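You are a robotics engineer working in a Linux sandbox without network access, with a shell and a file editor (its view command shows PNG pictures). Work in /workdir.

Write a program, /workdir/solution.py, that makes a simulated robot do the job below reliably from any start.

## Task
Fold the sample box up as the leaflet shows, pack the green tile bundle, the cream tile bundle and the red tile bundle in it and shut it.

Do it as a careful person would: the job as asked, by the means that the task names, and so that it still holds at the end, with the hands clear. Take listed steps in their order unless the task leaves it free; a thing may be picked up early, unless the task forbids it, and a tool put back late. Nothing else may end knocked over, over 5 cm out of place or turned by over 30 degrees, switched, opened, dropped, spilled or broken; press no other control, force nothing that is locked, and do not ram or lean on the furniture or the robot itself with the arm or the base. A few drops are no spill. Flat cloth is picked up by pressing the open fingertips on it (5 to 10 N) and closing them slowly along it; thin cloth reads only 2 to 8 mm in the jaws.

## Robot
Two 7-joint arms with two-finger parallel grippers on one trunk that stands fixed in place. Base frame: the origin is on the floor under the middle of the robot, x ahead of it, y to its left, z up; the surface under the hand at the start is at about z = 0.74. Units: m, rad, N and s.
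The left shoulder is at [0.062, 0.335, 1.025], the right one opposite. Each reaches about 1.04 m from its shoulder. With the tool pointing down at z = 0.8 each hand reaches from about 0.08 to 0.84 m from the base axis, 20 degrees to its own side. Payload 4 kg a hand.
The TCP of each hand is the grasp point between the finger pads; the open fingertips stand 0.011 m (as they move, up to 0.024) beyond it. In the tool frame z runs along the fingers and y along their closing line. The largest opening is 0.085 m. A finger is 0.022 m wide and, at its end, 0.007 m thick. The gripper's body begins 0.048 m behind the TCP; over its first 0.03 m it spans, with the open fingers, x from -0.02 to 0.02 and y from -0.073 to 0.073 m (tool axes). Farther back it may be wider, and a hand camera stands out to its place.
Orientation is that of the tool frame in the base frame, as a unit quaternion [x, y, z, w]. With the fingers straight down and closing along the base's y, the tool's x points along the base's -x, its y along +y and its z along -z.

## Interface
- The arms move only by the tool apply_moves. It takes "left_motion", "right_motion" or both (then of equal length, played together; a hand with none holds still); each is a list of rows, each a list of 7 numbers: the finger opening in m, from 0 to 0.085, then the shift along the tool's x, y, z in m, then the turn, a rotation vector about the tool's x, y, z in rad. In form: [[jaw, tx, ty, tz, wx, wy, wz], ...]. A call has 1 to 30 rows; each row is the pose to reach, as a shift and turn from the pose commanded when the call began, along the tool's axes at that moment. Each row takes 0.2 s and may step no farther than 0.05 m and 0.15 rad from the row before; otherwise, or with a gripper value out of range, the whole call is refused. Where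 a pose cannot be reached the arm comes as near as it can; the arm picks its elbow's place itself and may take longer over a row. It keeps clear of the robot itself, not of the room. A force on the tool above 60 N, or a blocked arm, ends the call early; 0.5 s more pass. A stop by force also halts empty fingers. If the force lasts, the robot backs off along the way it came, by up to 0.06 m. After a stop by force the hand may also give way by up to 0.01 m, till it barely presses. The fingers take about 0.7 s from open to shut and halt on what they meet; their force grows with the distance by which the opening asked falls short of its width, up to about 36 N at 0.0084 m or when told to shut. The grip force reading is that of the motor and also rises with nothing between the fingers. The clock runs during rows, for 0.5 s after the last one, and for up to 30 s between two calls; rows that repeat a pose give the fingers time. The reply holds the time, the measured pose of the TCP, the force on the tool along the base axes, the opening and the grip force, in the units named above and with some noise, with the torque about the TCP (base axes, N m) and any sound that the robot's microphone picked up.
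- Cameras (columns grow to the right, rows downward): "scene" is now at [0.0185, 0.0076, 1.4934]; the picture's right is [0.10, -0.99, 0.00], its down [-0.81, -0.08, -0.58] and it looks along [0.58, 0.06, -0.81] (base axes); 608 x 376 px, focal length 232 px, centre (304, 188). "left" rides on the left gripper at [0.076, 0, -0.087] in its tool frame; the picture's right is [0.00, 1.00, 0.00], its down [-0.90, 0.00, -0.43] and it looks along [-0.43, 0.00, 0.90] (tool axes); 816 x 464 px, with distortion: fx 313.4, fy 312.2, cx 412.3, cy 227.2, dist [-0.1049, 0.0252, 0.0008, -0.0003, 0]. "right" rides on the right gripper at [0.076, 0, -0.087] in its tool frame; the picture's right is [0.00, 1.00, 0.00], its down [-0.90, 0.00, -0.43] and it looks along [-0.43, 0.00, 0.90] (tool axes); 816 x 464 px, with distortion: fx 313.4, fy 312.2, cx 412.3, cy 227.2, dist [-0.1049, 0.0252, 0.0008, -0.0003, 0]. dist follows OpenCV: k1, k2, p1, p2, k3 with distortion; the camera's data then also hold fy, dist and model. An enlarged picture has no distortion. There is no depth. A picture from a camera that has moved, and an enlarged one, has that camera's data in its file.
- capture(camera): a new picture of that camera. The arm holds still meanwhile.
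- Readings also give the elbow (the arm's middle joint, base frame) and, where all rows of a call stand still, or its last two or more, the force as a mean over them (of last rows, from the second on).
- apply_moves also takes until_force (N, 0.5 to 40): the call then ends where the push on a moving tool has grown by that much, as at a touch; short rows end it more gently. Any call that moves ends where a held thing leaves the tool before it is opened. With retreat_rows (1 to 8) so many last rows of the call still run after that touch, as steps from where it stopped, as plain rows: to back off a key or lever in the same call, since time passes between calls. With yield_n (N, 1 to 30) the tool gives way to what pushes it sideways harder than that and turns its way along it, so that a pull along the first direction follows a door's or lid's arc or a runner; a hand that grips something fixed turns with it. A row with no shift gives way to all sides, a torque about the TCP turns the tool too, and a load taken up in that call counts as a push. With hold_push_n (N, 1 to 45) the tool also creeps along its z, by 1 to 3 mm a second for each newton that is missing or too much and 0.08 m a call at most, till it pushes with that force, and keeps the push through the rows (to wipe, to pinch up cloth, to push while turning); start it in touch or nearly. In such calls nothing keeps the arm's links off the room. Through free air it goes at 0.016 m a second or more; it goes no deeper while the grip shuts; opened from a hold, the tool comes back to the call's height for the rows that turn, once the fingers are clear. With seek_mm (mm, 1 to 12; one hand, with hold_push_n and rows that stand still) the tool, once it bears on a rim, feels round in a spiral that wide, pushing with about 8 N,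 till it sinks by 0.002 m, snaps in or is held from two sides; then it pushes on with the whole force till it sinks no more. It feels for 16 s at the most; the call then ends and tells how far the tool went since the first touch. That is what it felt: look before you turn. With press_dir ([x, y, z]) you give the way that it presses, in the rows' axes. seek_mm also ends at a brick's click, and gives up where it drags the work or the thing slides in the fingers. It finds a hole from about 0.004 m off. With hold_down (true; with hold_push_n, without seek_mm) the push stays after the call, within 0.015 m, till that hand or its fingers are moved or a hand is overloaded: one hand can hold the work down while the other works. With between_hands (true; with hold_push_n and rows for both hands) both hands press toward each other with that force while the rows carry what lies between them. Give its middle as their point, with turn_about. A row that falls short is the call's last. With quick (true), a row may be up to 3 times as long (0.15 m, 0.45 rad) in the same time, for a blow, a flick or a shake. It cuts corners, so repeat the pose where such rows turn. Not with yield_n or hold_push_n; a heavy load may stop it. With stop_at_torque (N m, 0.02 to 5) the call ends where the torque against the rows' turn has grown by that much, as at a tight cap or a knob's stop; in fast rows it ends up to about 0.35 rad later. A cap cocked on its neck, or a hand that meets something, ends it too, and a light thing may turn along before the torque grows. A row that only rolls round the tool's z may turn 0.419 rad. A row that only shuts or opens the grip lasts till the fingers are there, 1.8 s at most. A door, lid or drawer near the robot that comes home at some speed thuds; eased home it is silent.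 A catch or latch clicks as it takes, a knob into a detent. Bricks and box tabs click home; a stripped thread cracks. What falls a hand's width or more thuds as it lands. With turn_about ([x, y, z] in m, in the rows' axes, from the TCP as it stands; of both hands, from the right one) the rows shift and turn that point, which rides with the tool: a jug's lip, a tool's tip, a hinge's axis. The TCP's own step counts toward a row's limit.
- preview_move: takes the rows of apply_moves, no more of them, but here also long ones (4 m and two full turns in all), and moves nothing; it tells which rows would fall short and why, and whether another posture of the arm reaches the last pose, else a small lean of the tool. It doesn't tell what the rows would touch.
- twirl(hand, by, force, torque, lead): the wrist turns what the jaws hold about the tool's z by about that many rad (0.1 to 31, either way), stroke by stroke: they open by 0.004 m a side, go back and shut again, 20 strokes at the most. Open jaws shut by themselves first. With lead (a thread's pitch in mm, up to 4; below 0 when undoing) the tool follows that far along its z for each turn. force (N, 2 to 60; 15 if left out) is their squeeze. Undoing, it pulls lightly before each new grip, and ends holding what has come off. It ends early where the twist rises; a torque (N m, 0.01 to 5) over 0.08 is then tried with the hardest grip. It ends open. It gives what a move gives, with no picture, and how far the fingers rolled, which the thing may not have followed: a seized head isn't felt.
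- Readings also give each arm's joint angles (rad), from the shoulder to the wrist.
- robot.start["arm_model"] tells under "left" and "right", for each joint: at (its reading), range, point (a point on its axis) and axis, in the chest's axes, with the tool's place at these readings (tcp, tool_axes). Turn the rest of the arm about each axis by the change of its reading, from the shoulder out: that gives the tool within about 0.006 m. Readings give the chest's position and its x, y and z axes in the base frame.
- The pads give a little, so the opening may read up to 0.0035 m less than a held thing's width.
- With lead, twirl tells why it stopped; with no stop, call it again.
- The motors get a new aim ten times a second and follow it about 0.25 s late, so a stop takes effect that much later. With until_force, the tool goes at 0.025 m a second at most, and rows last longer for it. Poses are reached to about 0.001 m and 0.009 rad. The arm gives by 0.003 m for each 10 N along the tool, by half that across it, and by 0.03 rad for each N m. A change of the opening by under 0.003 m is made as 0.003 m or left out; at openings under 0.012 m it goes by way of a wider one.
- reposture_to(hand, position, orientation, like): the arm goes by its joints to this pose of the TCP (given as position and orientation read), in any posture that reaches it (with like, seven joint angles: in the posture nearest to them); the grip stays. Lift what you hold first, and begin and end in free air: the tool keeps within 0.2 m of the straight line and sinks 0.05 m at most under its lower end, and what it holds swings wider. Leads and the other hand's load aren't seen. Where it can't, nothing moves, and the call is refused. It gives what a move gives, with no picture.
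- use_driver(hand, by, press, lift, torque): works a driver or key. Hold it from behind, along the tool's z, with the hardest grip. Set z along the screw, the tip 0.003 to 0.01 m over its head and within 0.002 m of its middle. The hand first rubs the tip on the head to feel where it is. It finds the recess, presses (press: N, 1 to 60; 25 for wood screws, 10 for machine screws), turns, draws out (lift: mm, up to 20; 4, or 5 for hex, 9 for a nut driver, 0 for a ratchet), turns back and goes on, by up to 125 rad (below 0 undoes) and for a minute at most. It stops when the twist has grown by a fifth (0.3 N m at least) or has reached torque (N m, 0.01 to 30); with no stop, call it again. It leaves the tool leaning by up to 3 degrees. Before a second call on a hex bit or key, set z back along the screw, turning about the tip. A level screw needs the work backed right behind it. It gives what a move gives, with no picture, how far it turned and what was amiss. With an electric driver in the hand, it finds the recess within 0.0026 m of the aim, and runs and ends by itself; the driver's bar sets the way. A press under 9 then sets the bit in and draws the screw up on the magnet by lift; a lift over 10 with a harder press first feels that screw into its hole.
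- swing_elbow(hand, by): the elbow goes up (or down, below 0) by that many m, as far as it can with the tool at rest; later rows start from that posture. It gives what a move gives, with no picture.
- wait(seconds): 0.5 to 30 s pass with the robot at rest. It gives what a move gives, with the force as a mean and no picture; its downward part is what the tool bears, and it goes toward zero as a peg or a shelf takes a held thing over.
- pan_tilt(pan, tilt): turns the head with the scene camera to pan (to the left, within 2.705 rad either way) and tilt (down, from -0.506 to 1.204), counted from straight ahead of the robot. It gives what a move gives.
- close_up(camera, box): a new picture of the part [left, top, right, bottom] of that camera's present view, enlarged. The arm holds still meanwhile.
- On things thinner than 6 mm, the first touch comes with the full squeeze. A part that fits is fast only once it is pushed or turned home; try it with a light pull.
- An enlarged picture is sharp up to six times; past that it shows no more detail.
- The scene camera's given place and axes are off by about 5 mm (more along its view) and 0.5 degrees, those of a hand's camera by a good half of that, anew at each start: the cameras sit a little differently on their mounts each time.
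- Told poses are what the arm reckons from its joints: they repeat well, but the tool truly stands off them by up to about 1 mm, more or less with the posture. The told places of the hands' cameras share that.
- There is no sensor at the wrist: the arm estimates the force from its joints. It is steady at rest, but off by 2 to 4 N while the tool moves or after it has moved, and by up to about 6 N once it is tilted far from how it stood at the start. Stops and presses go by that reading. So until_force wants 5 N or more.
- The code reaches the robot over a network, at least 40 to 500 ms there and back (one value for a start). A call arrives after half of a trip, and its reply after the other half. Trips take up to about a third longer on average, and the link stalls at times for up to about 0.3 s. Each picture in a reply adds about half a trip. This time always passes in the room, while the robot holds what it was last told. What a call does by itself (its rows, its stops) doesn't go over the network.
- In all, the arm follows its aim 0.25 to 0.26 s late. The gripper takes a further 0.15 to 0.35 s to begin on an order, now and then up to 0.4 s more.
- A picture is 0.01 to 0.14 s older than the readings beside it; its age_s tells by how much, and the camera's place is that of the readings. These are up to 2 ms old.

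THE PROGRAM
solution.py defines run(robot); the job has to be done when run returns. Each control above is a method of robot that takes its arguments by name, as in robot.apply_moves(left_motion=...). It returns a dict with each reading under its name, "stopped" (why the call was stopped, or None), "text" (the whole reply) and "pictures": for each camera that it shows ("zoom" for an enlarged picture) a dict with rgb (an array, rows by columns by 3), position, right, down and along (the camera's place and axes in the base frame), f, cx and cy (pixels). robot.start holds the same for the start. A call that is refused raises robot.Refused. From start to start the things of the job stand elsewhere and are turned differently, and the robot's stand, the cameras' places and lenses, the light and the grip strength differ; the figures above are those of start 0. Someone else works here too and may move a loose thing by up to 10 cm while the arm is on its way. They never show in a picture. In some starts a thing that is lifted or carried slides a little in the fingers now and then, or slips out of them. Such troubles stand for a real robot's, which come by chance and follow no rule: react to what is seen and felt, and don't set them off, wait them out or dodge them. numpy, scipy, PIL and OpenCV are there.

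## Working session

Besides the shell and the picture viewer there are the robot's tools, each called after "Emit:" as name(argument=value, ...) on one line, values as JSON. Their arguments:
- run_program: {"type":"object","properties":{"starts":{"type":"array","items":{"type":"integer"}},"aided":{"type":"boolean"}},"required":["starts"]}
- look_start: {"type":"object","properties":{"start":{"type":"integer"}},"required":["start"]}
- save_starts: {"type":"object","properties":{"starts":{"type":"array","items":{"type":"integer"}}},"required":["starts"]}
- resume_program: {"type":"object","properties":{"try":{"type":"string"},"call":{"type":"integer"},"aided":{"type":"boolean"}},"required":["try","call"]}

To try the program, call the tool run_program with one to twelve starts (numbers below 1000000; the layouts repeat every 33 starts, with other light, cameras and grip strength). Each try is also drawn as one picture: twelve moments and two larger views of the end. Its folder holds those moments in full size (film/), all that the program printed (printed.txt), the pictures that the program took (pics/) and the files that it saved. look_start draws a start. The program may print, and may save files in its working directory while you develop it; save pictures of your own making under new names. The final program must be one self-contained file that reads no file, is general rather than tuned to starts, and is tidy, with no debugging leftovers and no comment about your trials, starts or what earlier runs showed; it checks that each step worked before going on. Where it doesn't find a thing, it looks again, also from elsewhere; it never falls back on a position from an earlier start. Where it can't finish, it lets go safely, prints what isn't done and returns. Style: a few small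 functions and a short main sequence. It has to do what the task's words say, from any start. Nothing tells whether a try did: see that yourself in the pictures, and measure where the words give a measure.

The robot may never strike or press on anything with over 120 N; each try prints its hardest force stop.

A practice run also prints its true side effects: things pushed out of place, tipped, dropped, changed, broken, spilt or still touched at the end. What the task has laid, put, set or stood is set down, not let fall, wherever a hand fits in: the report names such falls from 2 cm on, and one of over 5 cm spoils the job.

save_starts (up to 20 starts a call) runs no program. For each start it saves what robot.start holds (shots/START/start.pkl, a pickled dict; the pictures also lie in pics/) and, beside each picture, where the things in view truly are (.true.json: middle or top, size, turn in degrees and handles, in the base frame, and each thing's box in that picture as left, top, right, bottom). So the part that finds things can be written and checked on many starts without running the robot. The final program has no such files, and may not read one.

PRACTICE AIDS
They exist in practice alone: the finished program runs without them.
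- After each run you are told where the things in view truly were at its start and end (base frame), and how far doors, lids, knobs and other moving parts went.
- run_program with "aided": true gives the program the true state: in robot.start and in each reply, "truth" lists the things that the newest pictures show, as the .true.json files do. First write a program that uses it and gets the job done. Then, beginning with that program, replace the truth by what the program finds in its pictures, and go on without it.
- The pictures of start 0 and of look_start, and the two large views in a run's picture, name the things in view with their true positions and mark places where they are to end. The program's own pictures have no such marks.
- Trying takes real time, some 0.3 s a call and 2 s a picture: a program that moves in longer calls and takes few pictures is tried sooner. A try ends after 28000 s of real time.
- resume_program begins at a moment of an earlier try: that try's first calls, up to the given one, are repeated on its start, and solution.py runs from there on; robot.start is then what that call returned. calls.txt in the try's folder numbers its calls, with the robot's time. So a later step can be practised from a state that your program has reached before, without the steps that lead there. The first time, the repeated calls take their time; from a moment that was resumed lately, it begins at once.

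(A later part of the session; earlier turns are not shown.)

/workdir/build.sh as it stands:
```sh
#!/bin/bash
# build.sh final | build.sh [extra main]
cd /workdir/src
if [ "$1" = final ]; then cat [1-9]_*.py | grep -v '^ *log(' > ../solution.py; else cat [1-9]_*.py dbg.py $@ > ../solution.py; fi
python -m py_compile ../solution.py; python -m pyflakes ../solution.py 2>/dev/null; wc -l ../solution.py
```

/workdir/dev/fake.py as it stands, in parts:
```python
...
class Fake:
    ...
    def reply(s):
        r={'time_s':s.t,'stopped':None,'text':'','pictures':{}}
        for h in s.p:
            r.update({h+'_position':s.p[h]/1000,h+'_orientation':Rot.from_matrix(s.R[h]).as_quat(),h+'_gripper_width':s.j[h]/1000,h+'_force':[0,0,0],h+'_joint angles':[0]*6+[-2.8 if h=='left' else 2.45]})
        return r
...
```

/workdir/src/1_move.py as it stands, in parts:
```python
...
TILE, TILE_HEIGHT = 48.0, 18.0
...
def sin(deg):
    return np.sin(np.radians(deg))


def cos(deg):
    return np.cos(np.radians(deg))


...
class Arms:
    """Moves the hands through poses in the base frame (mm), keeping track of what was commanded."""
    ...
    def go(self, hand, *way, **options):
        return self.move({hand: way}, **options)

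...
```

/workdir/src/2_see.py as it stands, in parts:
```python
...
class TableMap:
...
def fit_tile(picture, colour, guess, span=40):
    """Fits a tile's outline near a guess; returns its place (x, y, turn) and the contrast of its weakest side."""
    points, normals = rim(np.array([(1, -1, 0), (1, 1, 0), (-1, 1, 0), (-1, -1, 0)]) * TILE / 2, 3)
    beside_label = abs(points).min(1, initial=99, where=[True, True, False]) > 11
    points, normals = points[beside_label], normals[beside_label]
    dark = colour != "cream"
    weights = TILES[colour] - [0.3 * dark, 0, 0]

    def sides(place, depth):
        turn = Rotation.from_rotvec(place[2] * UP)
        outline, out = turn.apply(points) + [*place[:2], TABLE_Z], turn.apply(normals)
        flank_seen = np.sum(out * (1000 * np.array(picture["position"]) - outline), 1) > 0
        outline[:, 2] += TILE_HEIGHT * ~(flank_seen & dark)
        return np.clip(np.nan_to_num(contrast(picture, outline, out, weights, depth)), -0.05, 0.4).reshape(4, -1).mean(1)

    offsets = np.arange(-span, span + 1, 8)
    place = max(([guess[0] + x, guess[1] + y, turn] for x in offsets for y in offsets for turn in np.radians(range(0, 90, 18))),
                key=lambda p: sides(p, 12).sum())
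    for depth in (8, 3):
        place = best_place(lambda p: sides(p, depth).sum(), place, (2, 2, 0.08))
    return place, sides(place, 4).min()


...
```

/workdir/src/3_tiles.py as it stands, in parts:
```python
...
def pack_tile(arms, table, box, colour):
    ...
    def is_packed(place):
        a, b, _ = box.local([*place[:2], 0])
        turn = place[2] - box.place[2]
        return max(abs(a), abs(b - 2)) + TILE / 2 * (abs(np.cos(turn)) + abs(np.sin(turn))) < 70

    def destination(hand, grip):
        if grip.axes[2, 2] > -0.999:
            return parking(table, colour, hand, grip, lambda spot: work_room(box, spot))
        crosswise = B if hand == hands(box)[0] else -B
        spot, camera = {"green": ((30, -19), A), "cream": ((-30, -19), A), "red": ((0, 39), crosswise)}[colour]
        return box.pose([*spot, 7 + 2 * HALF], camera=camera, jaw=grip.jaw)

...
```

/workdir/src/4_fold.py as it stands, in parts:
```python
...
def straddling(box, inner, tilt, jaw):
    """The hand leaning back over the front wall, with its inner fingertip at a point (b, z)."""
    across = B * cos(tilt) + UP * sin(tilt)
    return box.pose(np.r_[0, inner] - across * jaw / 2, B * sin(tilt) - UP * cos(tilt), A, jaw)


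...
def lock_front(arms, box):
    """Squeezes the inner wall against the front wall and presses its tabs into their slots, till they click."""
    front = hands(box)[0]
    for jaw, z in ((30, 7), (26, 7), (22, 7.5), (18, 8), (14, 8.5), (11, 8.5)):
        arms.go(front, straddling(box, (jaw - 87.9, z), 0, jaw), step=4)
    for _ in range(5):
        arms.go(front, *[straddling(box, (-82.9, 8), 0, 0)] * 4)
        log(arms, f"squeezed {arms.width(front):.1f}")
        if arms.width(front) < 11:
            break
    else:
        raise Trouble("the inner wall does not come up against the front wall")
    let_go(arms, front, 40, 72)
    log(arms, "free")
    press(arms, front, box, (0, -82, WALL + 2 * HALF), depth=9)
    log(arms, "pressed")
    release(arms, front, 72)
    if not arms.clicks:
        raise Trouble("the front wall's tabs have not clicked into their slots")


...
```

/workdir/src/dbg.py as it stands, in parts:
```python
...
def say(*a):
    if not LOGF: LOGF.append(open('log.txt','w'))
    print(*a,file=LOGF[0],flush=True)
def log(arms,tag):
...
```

```bash
cd /workdir; cat $(ls -d runs/* | tail -1)/log.txt | cut -c1-160
```

```text
280 start w32.0 g3 [  0.8 -73.4  17.9] [-0.5, 1.8, 5.3]: FW=90 IW=47 LBE=-13 LFE=90 LS=90 RBE=-13 RFE=90 RS=90 WT=98 @[474  72 -91   0] green@[487 516 749] crea
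281 30 w32.0 g3 [  0.6 -73.4   7.5] [-0.2, 2.0, 5.2]: IW=54
282 26 w27.3 g3 [  0.2 -75.8   6.3] [0.1, 2.6, 2.8]: IW=61
284 22 w26.0 g9 [ -0.7 -77.2   6.2] [0.4, 1.7, 2.8]: FW=89 IW=63
285 18 w24.4 g15 [ -0.9 -78.5   6.4] [-2.4, -0.8, 0.6]: IW=69 WT=92
287 14 w20.3 g13 [ -0.3 -80.9   7. ] [-1.3, 0.3, 0.2]: IW=85 WT=82
288 11 w16.9 g16 [ -0.4 -82.4   7.6] [-1.4, -1.1, -1.1]: IW=96 WT=75
290 8 w14.3 g23 [ -0.3 -83.    7.8] [0.2, -0.9, 1.8]: IW=103 WT=71
292 0 w9.6 g20 [ -0.3 -85.2   7.6] [-0.5, 4.2, 4.1]: IW=109
294 0 w9.1 g21 [ -0.3 -85.1   7.6] [-0.4, 3.9, 3.8]:
297 free w40.3 g0 [ -0.7 -85.6  70.1] [-1.8, -0.3, -1.1]: IW=102 WT=77 @[472  74 -90   0]
   ~ 301 heard: click, click
301 pressed w0.0 g17 [ -0.6 -81.7  52.8] [-1.1, -0.3, 19.6]: IW=91 WT=88 F20/6
```

```bash
cd /workdir; python - <<'EOF'
p='src/4_fold.py'; s=open(p).read()
old=s[s.index('    for jaw, z in ((30, 7), (26, 7)'):s.index('        log(arms, f"squeezed')]
new='''    for jaw, z, tilt in ((30, 7, 0), (26, 7, 0), (22, 7.5, 1), (18, 8.5, 3), (14, 9.5, 5), (11, 10, 7)):
        arms.go(front, straddling(box, (jaw - 87.9, z), tilt, jaw), step=4)
    for _ in range(6):
        for tilt in (8, 0):
            arms.go(front, *[straddling(box, (-82.9, 9), tilt, 0)] * 4)
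'''
s=s.replace(old,new)
s=s.replace('"""Squeezes the inner wall against the front wall and presses its tabs into their slots, till they click."""','"""Rocks the inner wall up against the front wall and presses its tabs into their slots, till they click."""')
open(p,'w').write(s)
p='src/3_tiles.py'; s=open(p).read()
s=s.replace('"green": ((30, -19), A), "cream": ((-30, -19), A), "red": ((0, 39), crosswise)','"green": ((30, -22), A), "cream": ((-30, -22), A), "red": ((0, 41), crosswise)')
s=s.replace("abs(b - 2)) + TILE / 2 * (abs(np.cos(turn)) + abs(np.sin(turn))) < 70","abs(b - 7)) + TILE / 2 * (abs(np.cos(turn)) + abs(np.sin(turn))) < 72")
open(p,'w').write(s)
p='src/2_see.py'; s=open(p).read()
s=s.replace("return place, sides(place, 4).min()","return place, np.sort(sides(place, 5))[1]").replace("the contrast of its weakest side","the contrast that three sides reach")
open(p,'w').write(s)
p='src/dbg.py'; s=open(p).read()
s+='''
import pickle
def _look(self,camera):
    r=self.robot.capture(camera=camera); pic=r['pictures'][camera]
    pickle.dump((pic,r.get('truth')),open(f"look_{r['time_s']:06.1f}_{camera}.pkl",'wb'))
    if 'truth' in r: self.reply['truth']=r['truth']
    return pic
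Arms.look=_look
'''
open(p,'w').write(s)
EOF
./build.sh
```

```text
1197 ../solution.py
```

Emit:
run_program(starts=[0,1,5,9,11,12,16,17], aided=true)

```text
start 0: the program crashed; ended at 18 s after 7 calls; force stops 0; side effects: none; picture: runs/039_start0/film.png
truly, at the start (base frame, m): sample box middle [0.551, 0.044, 0.741], turned 148.0 degrees; green tile bundle middle [0.548, 0.461, 0.749], turned -99.0 degrees; sample box inside top [0.55, 0.042, 0.743], turned 148.0 degrees; cream tile bundle middle [0.664, 0.295, 0.749], turned 109.0 degrees; red tile bundle middle [0.703, -0.346, 0.749], turned -168.0 degrees; sample box left back ear middle [0.583, -0.108, 0.741], turned to 0.0 degrees (shut 90.0, open 0.0); sample box left lid wing middle [0.516, -0.197, 0.741], turned to 0.0 degrees (shut 90.0, open 0.0); sample box back wall middle [0.492, -0.052, 0.741], turned to -0.0 degrees (shut 90.0, open 0.0); sample box lid middle [0.436, -0.143, 0.741], turned to 0.0 degrees (shut 90.0, open 0.0); sample box left side middle [0.642, -0.012, 0.741], turned to -0.0 degrees (shut 90.0, open 0.0); sample box lid flap middle [0.382, -0.23, 0.741], turned to 0.0 degrees (shut 90.0, open 0.0); sample box right lid wing middle [0.352, -0.095, 0.741], turned to 0.0 degrees (shut 90.0, open 0.0); sample box right back ear middle [0.401, 0.005, 0.741], turned to 0.0 degrees (shut 90.0, open 0.0); sample box right front ear middle [0.519, 0.196, 0.741], turned to -0.0 degrees (shut 90.0, open 0.0); sample box inner wall middle [0.64, 0.188, 0.741], turned to 0.0 degrees (shut 90.0, open 0.0); sample box right side middle [0.459, 0.1, 0.741], turned to -0.0 degrees (shut 90.0, open 0.0)
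truly, at the end (base frame, m): sample box middle [0.551, 0.044, 0.741], turned 148.0 degrees; green tile bundle middle [0.548, 0.461, 0.749], turned -99.0 degrees; sample box inside top [0.55, 0.042, 0.743], turned 148.0 degrees; cream tile bundle middle [0.664, 0.295, 0.749], turned 109.0 degrees; red tile bundle middle [0.703, -0.346, 0.749], turned -168.0 degrees
truly, parts that move: sample box left back ear turns from 90 (shut) to 0 (open) degrees: 0 at the start, 0 to 0 on the way, 0 at the end; sample box left lid wing turns from 90 (shut) to 0 (open) degrees: 0 at the start, 0 to 0 on the way, 0 at the end; sample box back wall turns from 90 (shut) to 0 (open) degrees: -0 at the start, -0 to -0 on the way, -0 at the end; sample box lid turns from 90 (shut) to 0 (open) degrees: 0 at the start, 0 to 0 on the way, 0 at the end; sample box left side turns from 90 (shut) to 0 (open) degrees: -0 at the start, -0 to -0 on the way, -0 at the end; sample box lid flap turns from 90 (shut) to 0 (open) degrees: 0 at the start, 0 to 0 on the way, 0 at the end; sample box right lid wing turns from 90 (shut) to 0 (open) degrees: 0 at the start, 0 to 0 on the way, 0 at the end; sample box right back ear turns from 90 (shut) to 0 (open) degrees: 0 at the start, 0 to 0 on the way, 0 at the end
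Traceback (most recent call last):
  File "solution.py", line 1145, in run
    box = fold_sides(arms, lay_out_blank(arms, table))
                           ~~~~~~~~~~~~~^^^^^^^^^^^^^
  File "solution.py", line 722, in lay_out_blank
    box = box or table.survey(TILES, blank_wanted=True)
                 ~~~~~~~~~~~~^^^^^^^^^^^^^^^^^^^^^^^^^^
  File "solution.py", line 476, in survey
    for picture in self.views():
                   ~~~~~~~~~~^^
  File "solution.py", line 465, in views
    yield self.arms.look("scene")
          ~~~~~~~~~~~~~~^^^^^^^^^
  File "solution.py", line 1194, in _look
    pickle.dump((pic,r.get('truth')),open(f"look_{r['time_s']:06.1f}_{camera}.pkl",'wb'))
                                                  ~^^^^^^^^^^
KeyError: 'time_s'

start 1: the program crashed; ended at 8 s after 5 calls; force stops 0; side effects: none; picture: runs/039_start1/film.png
truly, at the start (base frame, m): sample box middle [0.614, -0.002, 0.741], turned 153.0 degrees; green tile bundle middle [0.511, 0.194, 0.749], turned -178.0 degrees; sample box inside top [0.613, -0.003, 0.743], turned 153.0 degrees; cream tile bundle middle [0.583, 0.326, 0.749], turned -127.0 degrees; red tile bundle middle [0.772, -0.51, 0.749], turned 148.0 degrees; sample box right front ear middle [0.571, 0.148, 0.741], turned to -0.0 degrees (shut 90.0, open 0.0); sample box lid middle [0.513, -0.196, 0.741], turned to 0.0 degrees (shut 90.0, open 0.0); sample box inner wall middle [0.692, 0.149, 0.741], turned to -0.0 degrees (shut 90.0, open 0.0); sample box lid flap middle [0.466, -0.287, 0.741], turned to 0.0 degrees (shut 90.0, open 0.0); sample box wall top middle [0.679, 0.124, 0.741], turned to -0.0 degrees (shut 90.0, open 0.0); sample box right lid wing middle [0.426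, -0.154, 0.741], turned to 0.0 degrees (shut 90.0, open 0.0); sample box left lid wing middle [0.597, -0.244, 0.741], turned to 0.0 degrees (shut 90.0, open 0.0); sample box front wall middle [0.666, 0.098, 0.741], turned to -0.0 degrees (shut 90.0, open 0.0); sample box back wall middle [0.562, -0.101, 0.741], turned to -0.0 degrees (shut 90.0, open 0.0); sample box right side middle [0.519, 0.048, 0.741], turned to -0.0 degrees (shut 90.0, open 0.0); sample box right back ear middle [0.468, -0.051, 0.741], turned to 0.0 degrees (shut 90.0, open 0.0)
truly, at the end (base frame, m): sample box middle [0.614, -0.002, 0.741], turned 153.0 degrees; green tile bundle middle [0.511, 0.194, 0.749], turned -178.0 degrees; sample box inside top [0.613, -0.003, 0.743], turned 153.0 degrees; cream tile bundle middle [0.583, 0.326, 0.749], turned -127.0 degrees; red tile bundle middle [0.772, -0.51, 0.749], turned 148.0 degrees; sample box lid flap middle [0.466, -0.287, 0.741], turned to 0.0 degrees (shut 90.0, open 0.0)
truly, parts that move: sample box right front ear turns from 90 (shut) to 0 (open) degrees: -0 at the start, -0 to -0 on the way, -0 at the end; sample box lid turns from 90 (shut) to 0 (open) degrees: 0 at the start, 0 to 0 on the way, 0 at the end; sample box inner wall turns from 90 (shut) to 0 (open) degrees: -0 at the start, -0 to -0 on the way, -0 at the end; sample box lid flap turns from 90 (shut) to 0 (open) degrees: 0 at the start, 0 to 0 on the way, 0 at the end; sample box wall top turns from 90 (shut) to 0 (open) degrees: -0 at the start, -0 to -0 on the way, -0 at the end; sample box right lid wing turns from 90 (shut) to 0 (open) degrees: 0 at the start, 0 to 0 on the way, 0 at the end; sample box left lid wing turns from 90 (shut) to 0 (open)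 degrees: 0 at the start, 0 to 0 on the way, 0 at the end; sample box front wall turns from 90 (shut) to 0 (open) degrees: -0 at the start, -0 to -0 on the way, -0 at the end
Traceback (most recent call last):
  File "solution.py", line 1145, in run
    box = fold_sides(arms, lay_out_blank(arms, table))
                           ~~~~~~~~~~~~~^^^^^^^^^^^^^
  File "solution.py", line 722, in lay_out_blank
    box = box or table.survey(TILES, blank_wanted=True)
                 ~~~~~~~~~~~~^^^^^^^^^^^^^^^^^^^^^^^^^^
  File "solution.py", line 476, in survey
    for picture in self.views():
                   ~~~~~~~~~~^^
  File "solution.py", line 465, in views
    yield self.arms.look("scene")
          ~~~~~~~~~~~~~~^^^^^^^^^
  File "solution.py", line 1194, in _look
    pickle.dump((pic,r.get('truth')),open(f"look_{r['time_s']:06.1f}_{camera}.pkl",'wb'))
                                                  ~^^^^^^^^^^
KeyError: 'time_s'

start 5: the program crashed; ended at 21 s after 7 calls; force stops 0; side effects: none; picture: runs/039_start5/film.png
truly, at the start (base frame, m): sample box middle [0.659, -0.008, 0.741], turned 3.0 degrees; green tile bundle middle [0.6, 0.468, 0.749], turned -20.0 degrees; sample box inside top [0.659, -0.006, 0.743], turned 3.0 degrees; cream tile bundle middle [0.745, 0.443, 0.749], turned -166.0 degrees; red tile bundle middle [0.773, -0.304, 0.749], turned -90.0 degrees; sample box left front ear middle [0.557, -0.125, 0.741], turned to -0.0 degrees (shut 90.0, open 0.0); sample box left side middle [0.552, -0.012, 0.741], turned to -0.0 degrees (shut 90.0, open 0.0); sample box wall top middle [0.666, -0.149, 0.741], turned to -0.0 degrees (shut 90.0, open 0.0); sample box front wall middle [0.664, -0.12, 0.741],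 turned to -0.0 degrees (shut 90.0, open 0.0); sample box inner wall middle [0.667, -0.177, 0.741], turned to -0.0 degrees (shut 90.0, open 0.0); sample box lid flap middle [0.645, 0.314, 0.741], turned to 0.0 degrees (shut 90.0, open 0.0); sample box left lid wing middle [0.553, 0.211, 0.741], turned to 0.0 degrees (shut 90.0, open 0.0); sample box lid middle [0.65, 0.212, 0.741], turned to 0.0 degrees (shut 90.0, open 0.0); sample box left back ear middle [0.548, 0.099, 0.741], turned to 0.0 degrees (shut 90.0, open 0.0); sample box right front ear middle [0.771, -0.115, 0.741], turned to -0.0 degrees (shut 90.0, open 0.0); sample box right lid wing middle [0.746, 0.219, 0.741], turned to 0.0 degrees (shut 90.0, open 0.0)
truly, at the end (base frame, m): sample box middle [0.659, -0.008, 0.741], turned 3.0 degrees; green tile bundle middle [0.6, 0.468, 0.749], turned -20.0 degrees; sample box inside top [0.659, -0.006, 0.743], turned 3.0 degrees; cream tile bundle middle [0.745, 0.443, 0.749], turned -166.0 degrees; red tile bundle middle [0.773, -0.304, 0.749], turned -90.0 degrees
truly, parts that move: sample box left front ear turns from 90 (shut) to 0 (open) degrees: -0 at the start, -0 to -0 on the way, -0 at the end; sample box left side turns from 90 (shut) to 0 (open) degrees: -0 at the start, -0 to -0 on the way, -0 at the end; sample box wall top turns from 90 (shut) to 0 (open) degrees: -0 at the start, -0 to -0 on the way, -0 at the end; sample box front wall turns from 90 (shut) to 0 (open) degrees: -0 at the start, -0 to -0 on the way, -0 at the end; sample box inner wall turns from 90 (shut) to 0 (open) degrees: -0 at the start, -0 to -0 on the way, -0 at the end; sample box lid flap turns from 90 (shut) to 0 (open) degrees: 0 at the start, 0 to 0 on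 the way, 0 at the end; sample box left lid wing turns from 90 (shut) to 0 (open) degrees: 0 at the start, 0 to 0 on the way, 0 at the end; sample box lid turns from 90 (shut) to 0 (open) degrees: 0 at the start, 0 to 0 on the way, 0 at the end
Traceback (most recent call last):
  File "solution.py", line 1145, in run
    box = fold_sides(arms, lay_out_blank(arms, table))
                           ~~~~~~~~~~~~~^^^^^^^^^^^^^
  File "solution.py", line 722, in lay_out_blank
    box = box or table.survey(TILES, blank_wanted=True)
                 ~~~~~~~~~~~~^^^^^^^^^^^^^^^^^^^^^^^^^^
  File "solution.py", line 476, in survey
    for picture in self.views():
                   ~~~~~~~~~~^^
  File "solution.py", line 465, in views
    yield self.arms.look("scene")
          ~~~~~~~~~~~~~~^^^^^^^^^
  File "solution.py", line 1194, in _look
    pickle.dump((pic,r.get('truth')),open(f"look_{r['time_s']:06.1f}_{camera}.pkl",'wb'))
                                                  ~^^^^^^^^^^
KeyError: 'time_s'

start 9: the program crashed; ended at 21 s after 7 calls; force stops 0; side effects: none; picture: runs/039_start9/film.png
truly, at the start (base frame, m): sample box middle [0.615, 0.164, 0.741], turned 150.0 degrees; green tile bundle middle [0.575, 0.473, 0.749], turned -165.0 degrees; sample box inside top [0.614, 0.163, 0.743], turned 150.0 degrees; cream tile bundle middle [0.818, 0.434, 0.749], turned 18.0 degrees; red tile bundle middle [0.68, -0.299, 0.749], turned -90.0 degrees; sample box left lid wing middle [0.589, -0.077, 0.741], turned to 0.0 degrees (shut 90.0, open 0.0); sample box lid flap middle [0.455, -0.115, 0.741], turned to 0.0 degrees (shut 90.0, open 0.0); sample box lid middle [0.506, -0.026, 0.741], turned to 0.0 degrees (shut 90.0, open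 0.0); sample box right lid wing middle [0.42, 0.019, 0.741], turned to 0.0 degrees (shut 90.0, open 0.0); sample box left back ear middle [0.652, 0.014, 0.741], turned to 0.0 degrees (shut 90.0, open 0.0); sample box back wall middle [0.559, 0.067, 0.741], turned to -0.0 degrees (shut 90.0, open 0.0); sample box right front ear middle [0.578, 0.315, 0.741], turned to -0.0 degrees (shut 90.0, open 0.0); sample box right back ear middle [0.467, 0.12, 0.741], turned to 0.0 degrees (shut 90.0, open 0.0); sample box inner wall middle [0.699, 0.312, 0.741], turned to -0.0 degrees (shut 90.0, open 0.0); sample box wall top middle [0.685, 0.287, 0.741], turned to -0.0 degrees (shut 90.0, open 0.0); sample box left side middle [0.708, 0.111, 0.741], turned to -0.0 degrees (shut 90.0, open 0.0)
truly, at the end (base frame, m): sample box middle [0.615, 0.164, 0.741], turned 150.0 degrees; green tile bundle middle [0.575, 0.473, 0.749], turned -165.0 degrees; sample box inside top [0.614, 0.163, 0.743], turned 150.0 degrees; cream tile bundle middle [0.818, 0.434, 0.749], turned 18.0 degrees; red tile bundle middle [0.68, -0.299, 0.749], turned -90.0 degrees
truly, parts that move: sample box left lid wing turns from 90 (shut) to 0 (open) degrees: 0 at the start, 0 to 0 on the way, 0 at the end; sample box lid flap turns from 90 (shut) to 0 (open) degrees: 0 at the start, 0 to 0 on the way, 0 at the end; sample box lid turns from 90 (shut) to 0 (open) degrees: 0 at the start, 0 to 0 on the way, 0 at the end; sample box right lid wing turns from 90 (shut) to 0 (open) degrees: 0 at the start, 0 to 0 on the way, 0 at the end; sample box left back ear turns from 90 (shut) to 0 (open) degrees: 0 at the start, 0 to 0 on the way, 0 at the end; sample box back wall turns from 90 (shut)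 to 0 (open) degrees: -0 at the start, -0 to -0 on the way, -0 at the end; sample box right front ear turns from 90 (shut) to 0 (open) degrees: -0 at the start, -0 to -0 on the way, -0 at the end; sample box right back ear turns from 90 (shut) to 0 (open) degrees: 0 at the start, 0 to 0 on the way, 0 at the end
Traceback (most recent call last):
  File "solution.py", line 1145, in run
    box = fold_sides(arms, lay_out_blank(arms, table))
                           ~~~~~~~~~~~~~^^^^^^^^^^^^^
  File "solution.py", line 722, in lay_out_blank
    box = box or table.survey(TILES, blank_wanted=True)
                 ~~~~~~~~~~~~^^^^^^^^^^^^^^^^^^^^^^^^^^
  File "solution.py", line 476, in survey
    for picture in self.views():
                   ~~~~~~~~~~^^
  File "solution.py", line 465, in views
    yield self.arms.look("scene")
          ~~~~~~~~~~~~~~^^^^^^^^^
  File "solution.py", line 1194, in _look
    pickle.dump((pic,r.get('truth')),open(f"look_{r['time_s']:06.1f}_{camera}.pkl",'wb'))
                                                  ~^^^^^^^^^^
KeyError: 'time_s'

start 11: the program crashed; ended at 18 s after 7 calls; force stops 0; side effects: none; picture: runs/039_start11/film.png
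truly, at the start (base frame, m): sample box middle [0.601, 0.094, 0.741], turned 148.0 degrees; green tile bundle middle [0.533, 0.421, 0.749], turned 76.0 degrees; sample box inside top [0.6, 0.093, 0.743], turned 148.0 degrees; cream tile bundle middle [0.628, 0.457, 0.749], turned 1.0 degrees; red tile bundle middle [0.512, -0.313, 0.749], turned -17.0 degrees; sample box right front ear middle [0.571, 0.247, 0.741], turned to -0.0 degrees (shut 90.0, open 0.0); sample box lid middle [0.483, -0.091, 0.741], turned to -0.0 degrees (shut 90.0, open 0.0); sample box right lid wing middle [0.4, -0.041, 0.741], turned to 0.0 degrees (shut 90.0, open 0.0); sample box lid flap middle [0.428, -0.177, 0.741], turned to 0.0 degrees (shut 90.0, open 0.0); sample box back wall middle [0.541, 0.0, 0.741], turned to -0.0 degrees (shut 90.0, open 0.0); sample box right back ear middle [0.451, 0.058, 0.741], turned to 0.0 degrees (shut 90.0, open 0.0); sample box left lid wing middle [0.563, -0.145, 0.741], turned to 0.0 degrees (shut 90.0, open 0.0); sample box right side middle [0.511, 0.152, 0.741], turned to 0.0 degrees (shut 90.0, open 0.0); sample box inner wall middle [0.692, 0.238, 0.741], turned to -0.0 degrees (shut 90.0, open 0.0); sample box wall top middle [0.677, 0.214, 0.741], turned to -0.0 degrees (shut 90.0, open 0.0); sample box front wall middle [0.661, 0.189, 0.741], turned to -0.0 degrees (shut 90.0, open 0.0)
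truly, at the end (base frame, m): sample box middle [0.601, 0.094, 0.741], turned 148.0 degrees; green tile bundle middle [0.533, 0.421, 0.749], turned 76.0 degrees; sample box inside top [0.6, 0.093, 0.743], turned 148.0 degrees; cream tile bundle middle [0.628, 0.457, 0.749], turned 1.0 degrees; red tile bundle middle [0.512, -0.313, 0.749], turned -17.0 degrees
truly, parts that move: sample box right front ear turns from 90 (shut) to 0 (open) degrees: -0 at the start, -0 to -0 on the way, -0 at the end; sample box lid turns from 90 (shut) to 0 (open) degrees: -0 at the start, -0 to -0 on the way, -0 at the end; sample box right lid wing turns from 90 (shut) to 0 (open) degrees: 0 at the start, 0 to 0 on the way, 0 at the end; sample box lid flap turns from 90 (shut) to 0 (open) degrees: 0 at the start, 0 to 0 on the way, 0 at the end; sample box back wall turns from 90 (shut) to 0 (open) degrees: -0 at the start, -0 to -0 on the way, -0 at the end; sample box right back ear turns from 90 (shut) to 0 (open) degrees: 0 at the start, 0 to 0 on the way, 0 at the end; sample box left lid wing turns from 90 (shut) to 0 (open) degrees: 0 at the start, 0 to 0 on the way, 0 at the end; sample box right side turns from 90 (shut) to 0 (open) degrees: 0 at the start, 0 to 0 on the way, 0 at the end
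Traceback (most recent call last):
  File "solution.py", line 1145, in run
    box = fold_sides(arms, lay_out_blank(arms, table))
                           ~~~~~~~~~~~~~^^^^^^^^^^^^^
  File "solution.py", line 722, in lay_out_blank
    box = box or table.survey(TILES, blank_wanted=True)
                 ~~~~~~~~~~~~^^^^^^^^^^^^^^^^^^^^^^^^^^
  File "solution.py", line 476, in survey
    for picture in self.views():
                   ~~~~~~~~~~^^
  File "solution.py", line 465, in views
    yield self.arms.look("scene")
          ~~~~~~~~~~~~~~^^^^^^^^^
  File "solution.py", line 1194, in _look
    pickle.dump((pic,r.get('truth')),open(f"look_{r['time_s']:06.1f}_{camera}.pkl",'wb'))
                                                  ~^^^^^^^^^^
KeyError: 'time_s'

start 12: the program crashed; ended at 8 s after 5 calls; force stops 0; side effects: none; picture: runs/039_start12/film.png
truly, at the start (base frame, m): sample box middle [0.619, 0.043, 0.741], turned 166.0 degrees; green tile bundle middle [0.478, 0.22, 0.749], turned 88.0 degrees; sample box inside top [0.619, 0.041, 0.743], turned 166.0 degrees; cream tile bundle middle [0.836, 0.133, 0.749], turned 24.0 degrees; red tile bundle middle [0.546, -0.407, 0.749], turned -147.0 degrees; sample box lid flap middle [0.543, -0.27, 0.741], turned to 0.0 degrees (shut 90.0, open 0.0); sample box right lid wing middle [0.472, -0.151, 0.741], turned to 0.0 degrees (shut 90.0, open 0.0); sample box lid middle [0.567, -0.17, 0.741], turned to 0.0 degrees (shut 90.0, open 0.0); sample box left lid wing middle [0.661, -0.196, 0.741], turned to 0.0 degrees (shut 90.0, open 0.0); sample box right front ear middle [0.542, 0.177, 0.741], turned to -0.0 degrees (shut 90.0, open 0.0); sample box right back ear middle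 [0.489, -0.041, 0.741], turned to 0.0 degrees (shut 90.0, open 0.0); sample box back wall middle [0.593, -0.066, 0.741], turned to -0.0 degrees (shut 90.0, open 0.0); sample box right side middle [0.515, 0.068, 0.741], turned to -0.0 degrees (shut 90.0, open 0.0); sample box front wall middle [0.645, 0.152, 0.741], turned to -0.0 degrees (shut 90.0, open 0.0); sample box wall top middle [0.652, 0.18, 0.741], turned to -0.0 degrees (shut 90.0, open 0.0); sample box inner wall middle [0.659, 0.208, 0.741], turned to -0.0 degrees (shut 90.0, open 0.0)
truly, at the end (base frame, m): sample box middle [0.619, 0.043, 0.741], turned 166.0 degrees; green tile bundle middle [0.478, 0.22, 0.749], turned 88.0 degrees; sample box inside top [0.619, 0.041, 0.743], turned 166.0 degrees; cream tile bundle middle [0.836, 0.133, 0.749], turned 24.0 degrees; red tile bundle middle [0.546, -0.407, 0.749], turned -147.0 degrees
truly, parts that move: sample box lid flap turns from 90 (shut) to 0 (open) degrees: 0 at the start, 0 to 0 on the way, 0 at the end; sample box right lid wing turns from 90 (shut) to 0 (open) degrees: 0 at the start, 0 to 0 on the way, 0 at the end; sample box lid turns from 90 (shut) to 0 (open) degrees: 0 at the start, 0 to 0 on the way, 0 at the end; sample box left lid wing turns from 90 (shut) to 0 (open) degrees: 0 at the start, 0 to 0 on the way, 0 at the end; sample box right front ear turns from 90 (shut) to 0 (open) degrees: -0 at the start, -0 to -0 on the way, -0 at the end; sample box right back ear turns from 90 (shut) to 0 (open) degrees: 0 at the start, 0 to 0 on the way, 0 at the end; sample box back wall turns from 90 (shut) to 0 (open) degrees: -0 at the start, -0 to -0 on the way, -0 at the end; sample box right side turns from 90 (shut) to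 0 (open) degrees: -0 at the start, -0 to -0 on the way, -0 at the end
Traceback (most recent call last):
  File "solution.py", line 1145, in run
    box = fold_sides(arms, lay_out_blank(arms, table))
                           ~~~~~~~~~~~~~^^^^^^^^^^^^^
  File "solution.py", line 722, in lay_out_blank
    box = box or table.survey(TILES, blank_wanted=True)
                 ~~~~~~~~~~~~^^^^^^^^^^^^^^^^^^^^^^^^^^
  File "solution.py", line 476, in survey
    for picture in self.views():
                   ~~~~~~~~~~^^
  File "solution.py", line 465, in views
    yield self.arms.look("scene")
          ~~~~~~~~~~~~~~^^^^^^^^^
  File "solution.py", line 1194, in _look
    pickle.dump((pic,r.get('truth')),open(f"look_{r['time_s']:06.1f}_{camera}.pkl",'wb'))
                                                  ~^^^^^^^^^^
KeyError: 'time_s'

start 16: the program crashed; ended at 9 s after 5 calls; force stops 0; side effects: none; picture: runs/039_start16/film.png
truly, at the start (base frame, m): sample box middle [0.541, -0.052, 0.741], turned 148.0 degrees; green tile bundle middle [0.442, 0.212, 0.749], turned 180.0 degrees; sample box inside top [0.54, -0.053, 0.743], turned 148.0 degrees; cream tile bundle middle [0.772, 0.146, 0.749], turned -135.0 degrees; red tile bundle middle [0.592, -0.457, 0.749], turned 126.0 degrees; sample box left lid wing middle [0.505, -0.292, 0.741], turned to 0.0 degrees (shut 90.0, open 0.0); sample box lid middle [0.425, -0.238, 0.741], turned to -0.0 degrees (shut 90.0, open 0.0); sample box left back ear middle [0.572, -0.203, 0.741], turned to 0.0 degrees (shut 90.0, open 0.0); sample box back wall middle [0.481, -0.147, 0.741], turned to -0.0 degrees (shut 90.0, open 0.0); sample box lid flap middle [0.371, -0.325, 0.741], turned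 to 0.0 degrees (shut 90.0, open 0.0); sample box right front ear middle [0.509, 0.1, 0.741], turned to -0.0 degrees (shut 90.0, open 0.0); sample box right lid wing middle [0.341, -0.189, 0.741], turned to 0.0 degrees (shut 90.0, open 0.0); sample box right back ear middle [0.391, -0.09, 0.741], turned to 0.0 degrees (shut 90.0, open 0.0); sample box right side middle [0.45, 0.005, 0.741], turned to -0.0 degrees (shut 90.0, open 0.0); sample box left side middle [0.632, -0.108, 0.741], turned to -0.0 degrees (shut 90.0, open 0.0); sample box front wall middle [0.6, 0.044, 0.741], turned to -0.0 degrees (shut 90.0, open 0.0)
truly, at the end (base frame, m): sample box middle [0.541, -0.052, 0.741], turned 148.0 degrees; green tile bundle middle [0.442, 0.212, 0.749], turned 180.0 degrees; sample box inside top [0.54, -0.053, 0.743], turned 148.0 degrees; cream tile bundle middle [0.772, 0.146, 0.749], turned -135.0 degrees; red tile bundle middle [0.592, -0.457, 0.749], turned 126.0 degrees; sample box lid flap middle [0.371, -0.325, 0.741], turned to 0.0 degrees (shut 90.0, open 0.0)
truly, parts that move: sample box left lid wing turns from 90 (shut) to 0 (open) degrees: 0 at the start, 0 to 0 on the way, 0 at the end; sample box lid turns from 90 (shut) to 0 (open) degrees: -0 at the start, -0 to -0 on the way, -0 at the end; sample box left back ear turns from 90 (shut) to 0 (open) degrees: 0 at the start, 0 to 0 on the way, 0 at the end; sample box back wall turns from 90 (shut) to 0 (open) degrees: -0 at the start, -0 to -0 on the way, -0 at the end; sample box lid flap turns from 90 (shut) to 0 (open) degrees: 0 at the start, 0 to 0 on the way, 0 at the end; sample box right front ear turns from 90 (shut) to 0 (open) degrees: -0 at the start, -0 to -0 on the way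, -0 at the end; sample box right lid wing turns from 90 (shut) to 0 (open) degrees: 0 at the start, 0 to 0 on the way, 0 at the end; sample box right back ear turns from 90 (shut) to 0 (open) degrees: 0 at the start, 0 to 0 on the way, 0 at the end
Traceback (most recent call last):
  File "solution.py", line 1145, in run
    box = fold_sides(arms, lay_out_blank(arms, table))
                           ~~~~~~~~~~~~~^^^^^^^^^^^^^
  File "solution.py", line 722, in lay_out_blank
    box = box or table.survey(TILES, blank_wanted=True)
                 ~~~~~~~~~~~~^^^^^^^^^^^^^^^^^^^^^^^^^^
  File "solution.py", line 476, in survey
    for picture in self.views():
                   ~~~~~~~~~~^^
  File "solution.py", line 465, in views
    yield self.arms.look("scene")
          ~~~~~~~~~~~~~~^^^^^^^^^
  File "solution.py", line 1194, in _look
    pickle.dump((pic,r.get('truth')),open(f"look_{r['time_s']:06.1f}_{camera}.pkl",'wb'))
                                                  ~^^^^^^^^^^
KeyError: 'time_s'

start 17: the program crashed; ended at 9 s after 5 calls; force stops 0; side effects: none; picture: runs/039_start17/film.png
truly, at the start (base frame, m): sample box middle [0.54, 0.127, 0.741], turned -173.0 degrees; green tile bundle middle [0.548, 0.365, 0.749], turned -149.0 degrees; sample box inside top [0.54, 0.125, 0.743], turned -173.0 degrees; cream tile bundle middle [0.645, 0.355, 0.749], turned 58.0 degrees; red tile bundle middle [0.424, -0.441, 0.749], turned -126.0 degrees; sample box right lid wing middle [0.472, -0.106, 0.741], turned to 0.0 degrees (shut 90.0, open 0.0); sample box right back ear middle [0.448, 0.003, 0.741], turned to 0.0 degrees (shut 90.0, open 0.0); sample box lid middle [0.567, -0.091, 0.741], turned to 0.0 degrees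 (shut 90.0, open 0.0); sample box back wall middle [0.554, 0.015, 0.741], turned to -0.0 degrees (shut 90.0, open 0.0); sample box lid flap middle [0.58, -0.192, 0.741], turned to 0.0 degrees (shut 90.0, open 0.0); sample box inner wall middle [0.518, 0.295, 0.741], turned to -0.0 degrees (shut 90.0, open 0.0); sample box right side middle [0.433, 0.113, 0.741], turned to -0.0 degrees (shut 90.0, open 0.0); sample box right front ear middle [0.42, 0.225, 0.741], turned to -0.0 degrees (shut 90.0, open 0.0); sample box wall top middle [0.522, 0.267, 0.741], turned to -0.0 degrees (shut 90.0, open 0.0); sample box left lid wing middle [0.664, -0.082, 0.741], turned to 0.0 degrees (shut 90.0, open 0.0); sample box front wall middle [0.526, 0.238, 0.741], turned to -0.0 degrees (shut 90.0, open 0.0)
truly, at the end (base frame, m): sample box middle [0.54, 0.127, 0.741], turned -173.0 degrees; green tile bundle middle [0.548, 0.365, 0.749], turned -149.0 degrees; sample box inside top [0.54, 0.125, 0.743], turned -173.0 degrees; cream tile bundle middle [0.645, 0.355, 0.749], turned 58.0 degrees; red tile bundle middle [0.424, -0.441, 0.749], turned -126.0 degrees
truly, parts that move: sample box right lid wing turns from 90 (shut) to 0 (open) degrees: 0 at the start, 0 to 0 on the way, 0 at the end; sample box right back ear turns from 90 (shut) to 0 (open) degrees: 0 at the start, 0 to 0 on the way, 0 at the end; sample box lid turns from 90 (shut) to 0 (open) degrees: 0 at the start, 0 to 0 on the way, 0 at the end; sample box back wall turns from 90 (shut) to 0 (open) degrees: -0 at the start, -0 to -0 on the way, -0 at the end; sample box lid flap turns from 90 (shut) to 0 (open) degrees: 0 at the start, 0 to 0 on the way, 0 at the end; sample box inner wall turns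 from 90 (shut) to 0 (open) degrees: -0 at the start, -0 to -0 on the way, -0 at the end; sample box right side turns from 90 (shut) to 0 (open) degrees: -0 at the start, -0 to -0 on the way, -0 at the end; sample box right front ear turns from 90 (shut) to 0 (open) degrees: -0 at the start, -0 to -0 on the way, -0 at the end
Traceback (most recent call last):
  File "solution.py", line 1145, in run
    box = fold_sides(arms, lay_out_blank(arms, table))
                           ~~~~~~~~~~~~~^^^^^^^^^^^^^
  File "solution.py", line 722, in lay_out_blank
    box = box or table.survey(TILES, blank_wanted=True)
                 ~~~~~~~~~~~~^^^^^^^^^^^^^^^^^^^^^^^^^^
  File "solution.py", line 476, in survey
    for picture in self.views():
                   ~~~~~~~~~~^^
  File "solution.py", line 465, in views
    yield self.arms.look("scene")
          ~~~~~~~~~~~~~~^^^^^^^^^
  File "solution.py", line 1194, in _look
    pickle.dump((pic,r.get('truth')),open(f"look_{r['time_s']:06.1f}_{camera}.pkl",'wb'))
                                                  ~^^^^^^^^^^
KeyError: 'time_s'
```

```bash
cd /workdir; python - <<'EOF'
p='src/dbg.py'; s=open(p).read()
s=s[:s.index('import pickle')]+'''import pickle
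def _look(self,camera):
    r=self.robot.capture(camera=camera); pic=r['pictures'][camera]
    try:
        with open(f"look_{self.reply['time_s']:06.1f}_{camera}.pkl",'wb') as f: pickle.dump((dict(pic),r.get('truth')),f)
    except Exception as e: say('no dump',e)
    return pic
Arms.look=_look
'''
open(p,'w').write(s)
EOF
./build.sh
```

```text
1198 ../solution.py
```

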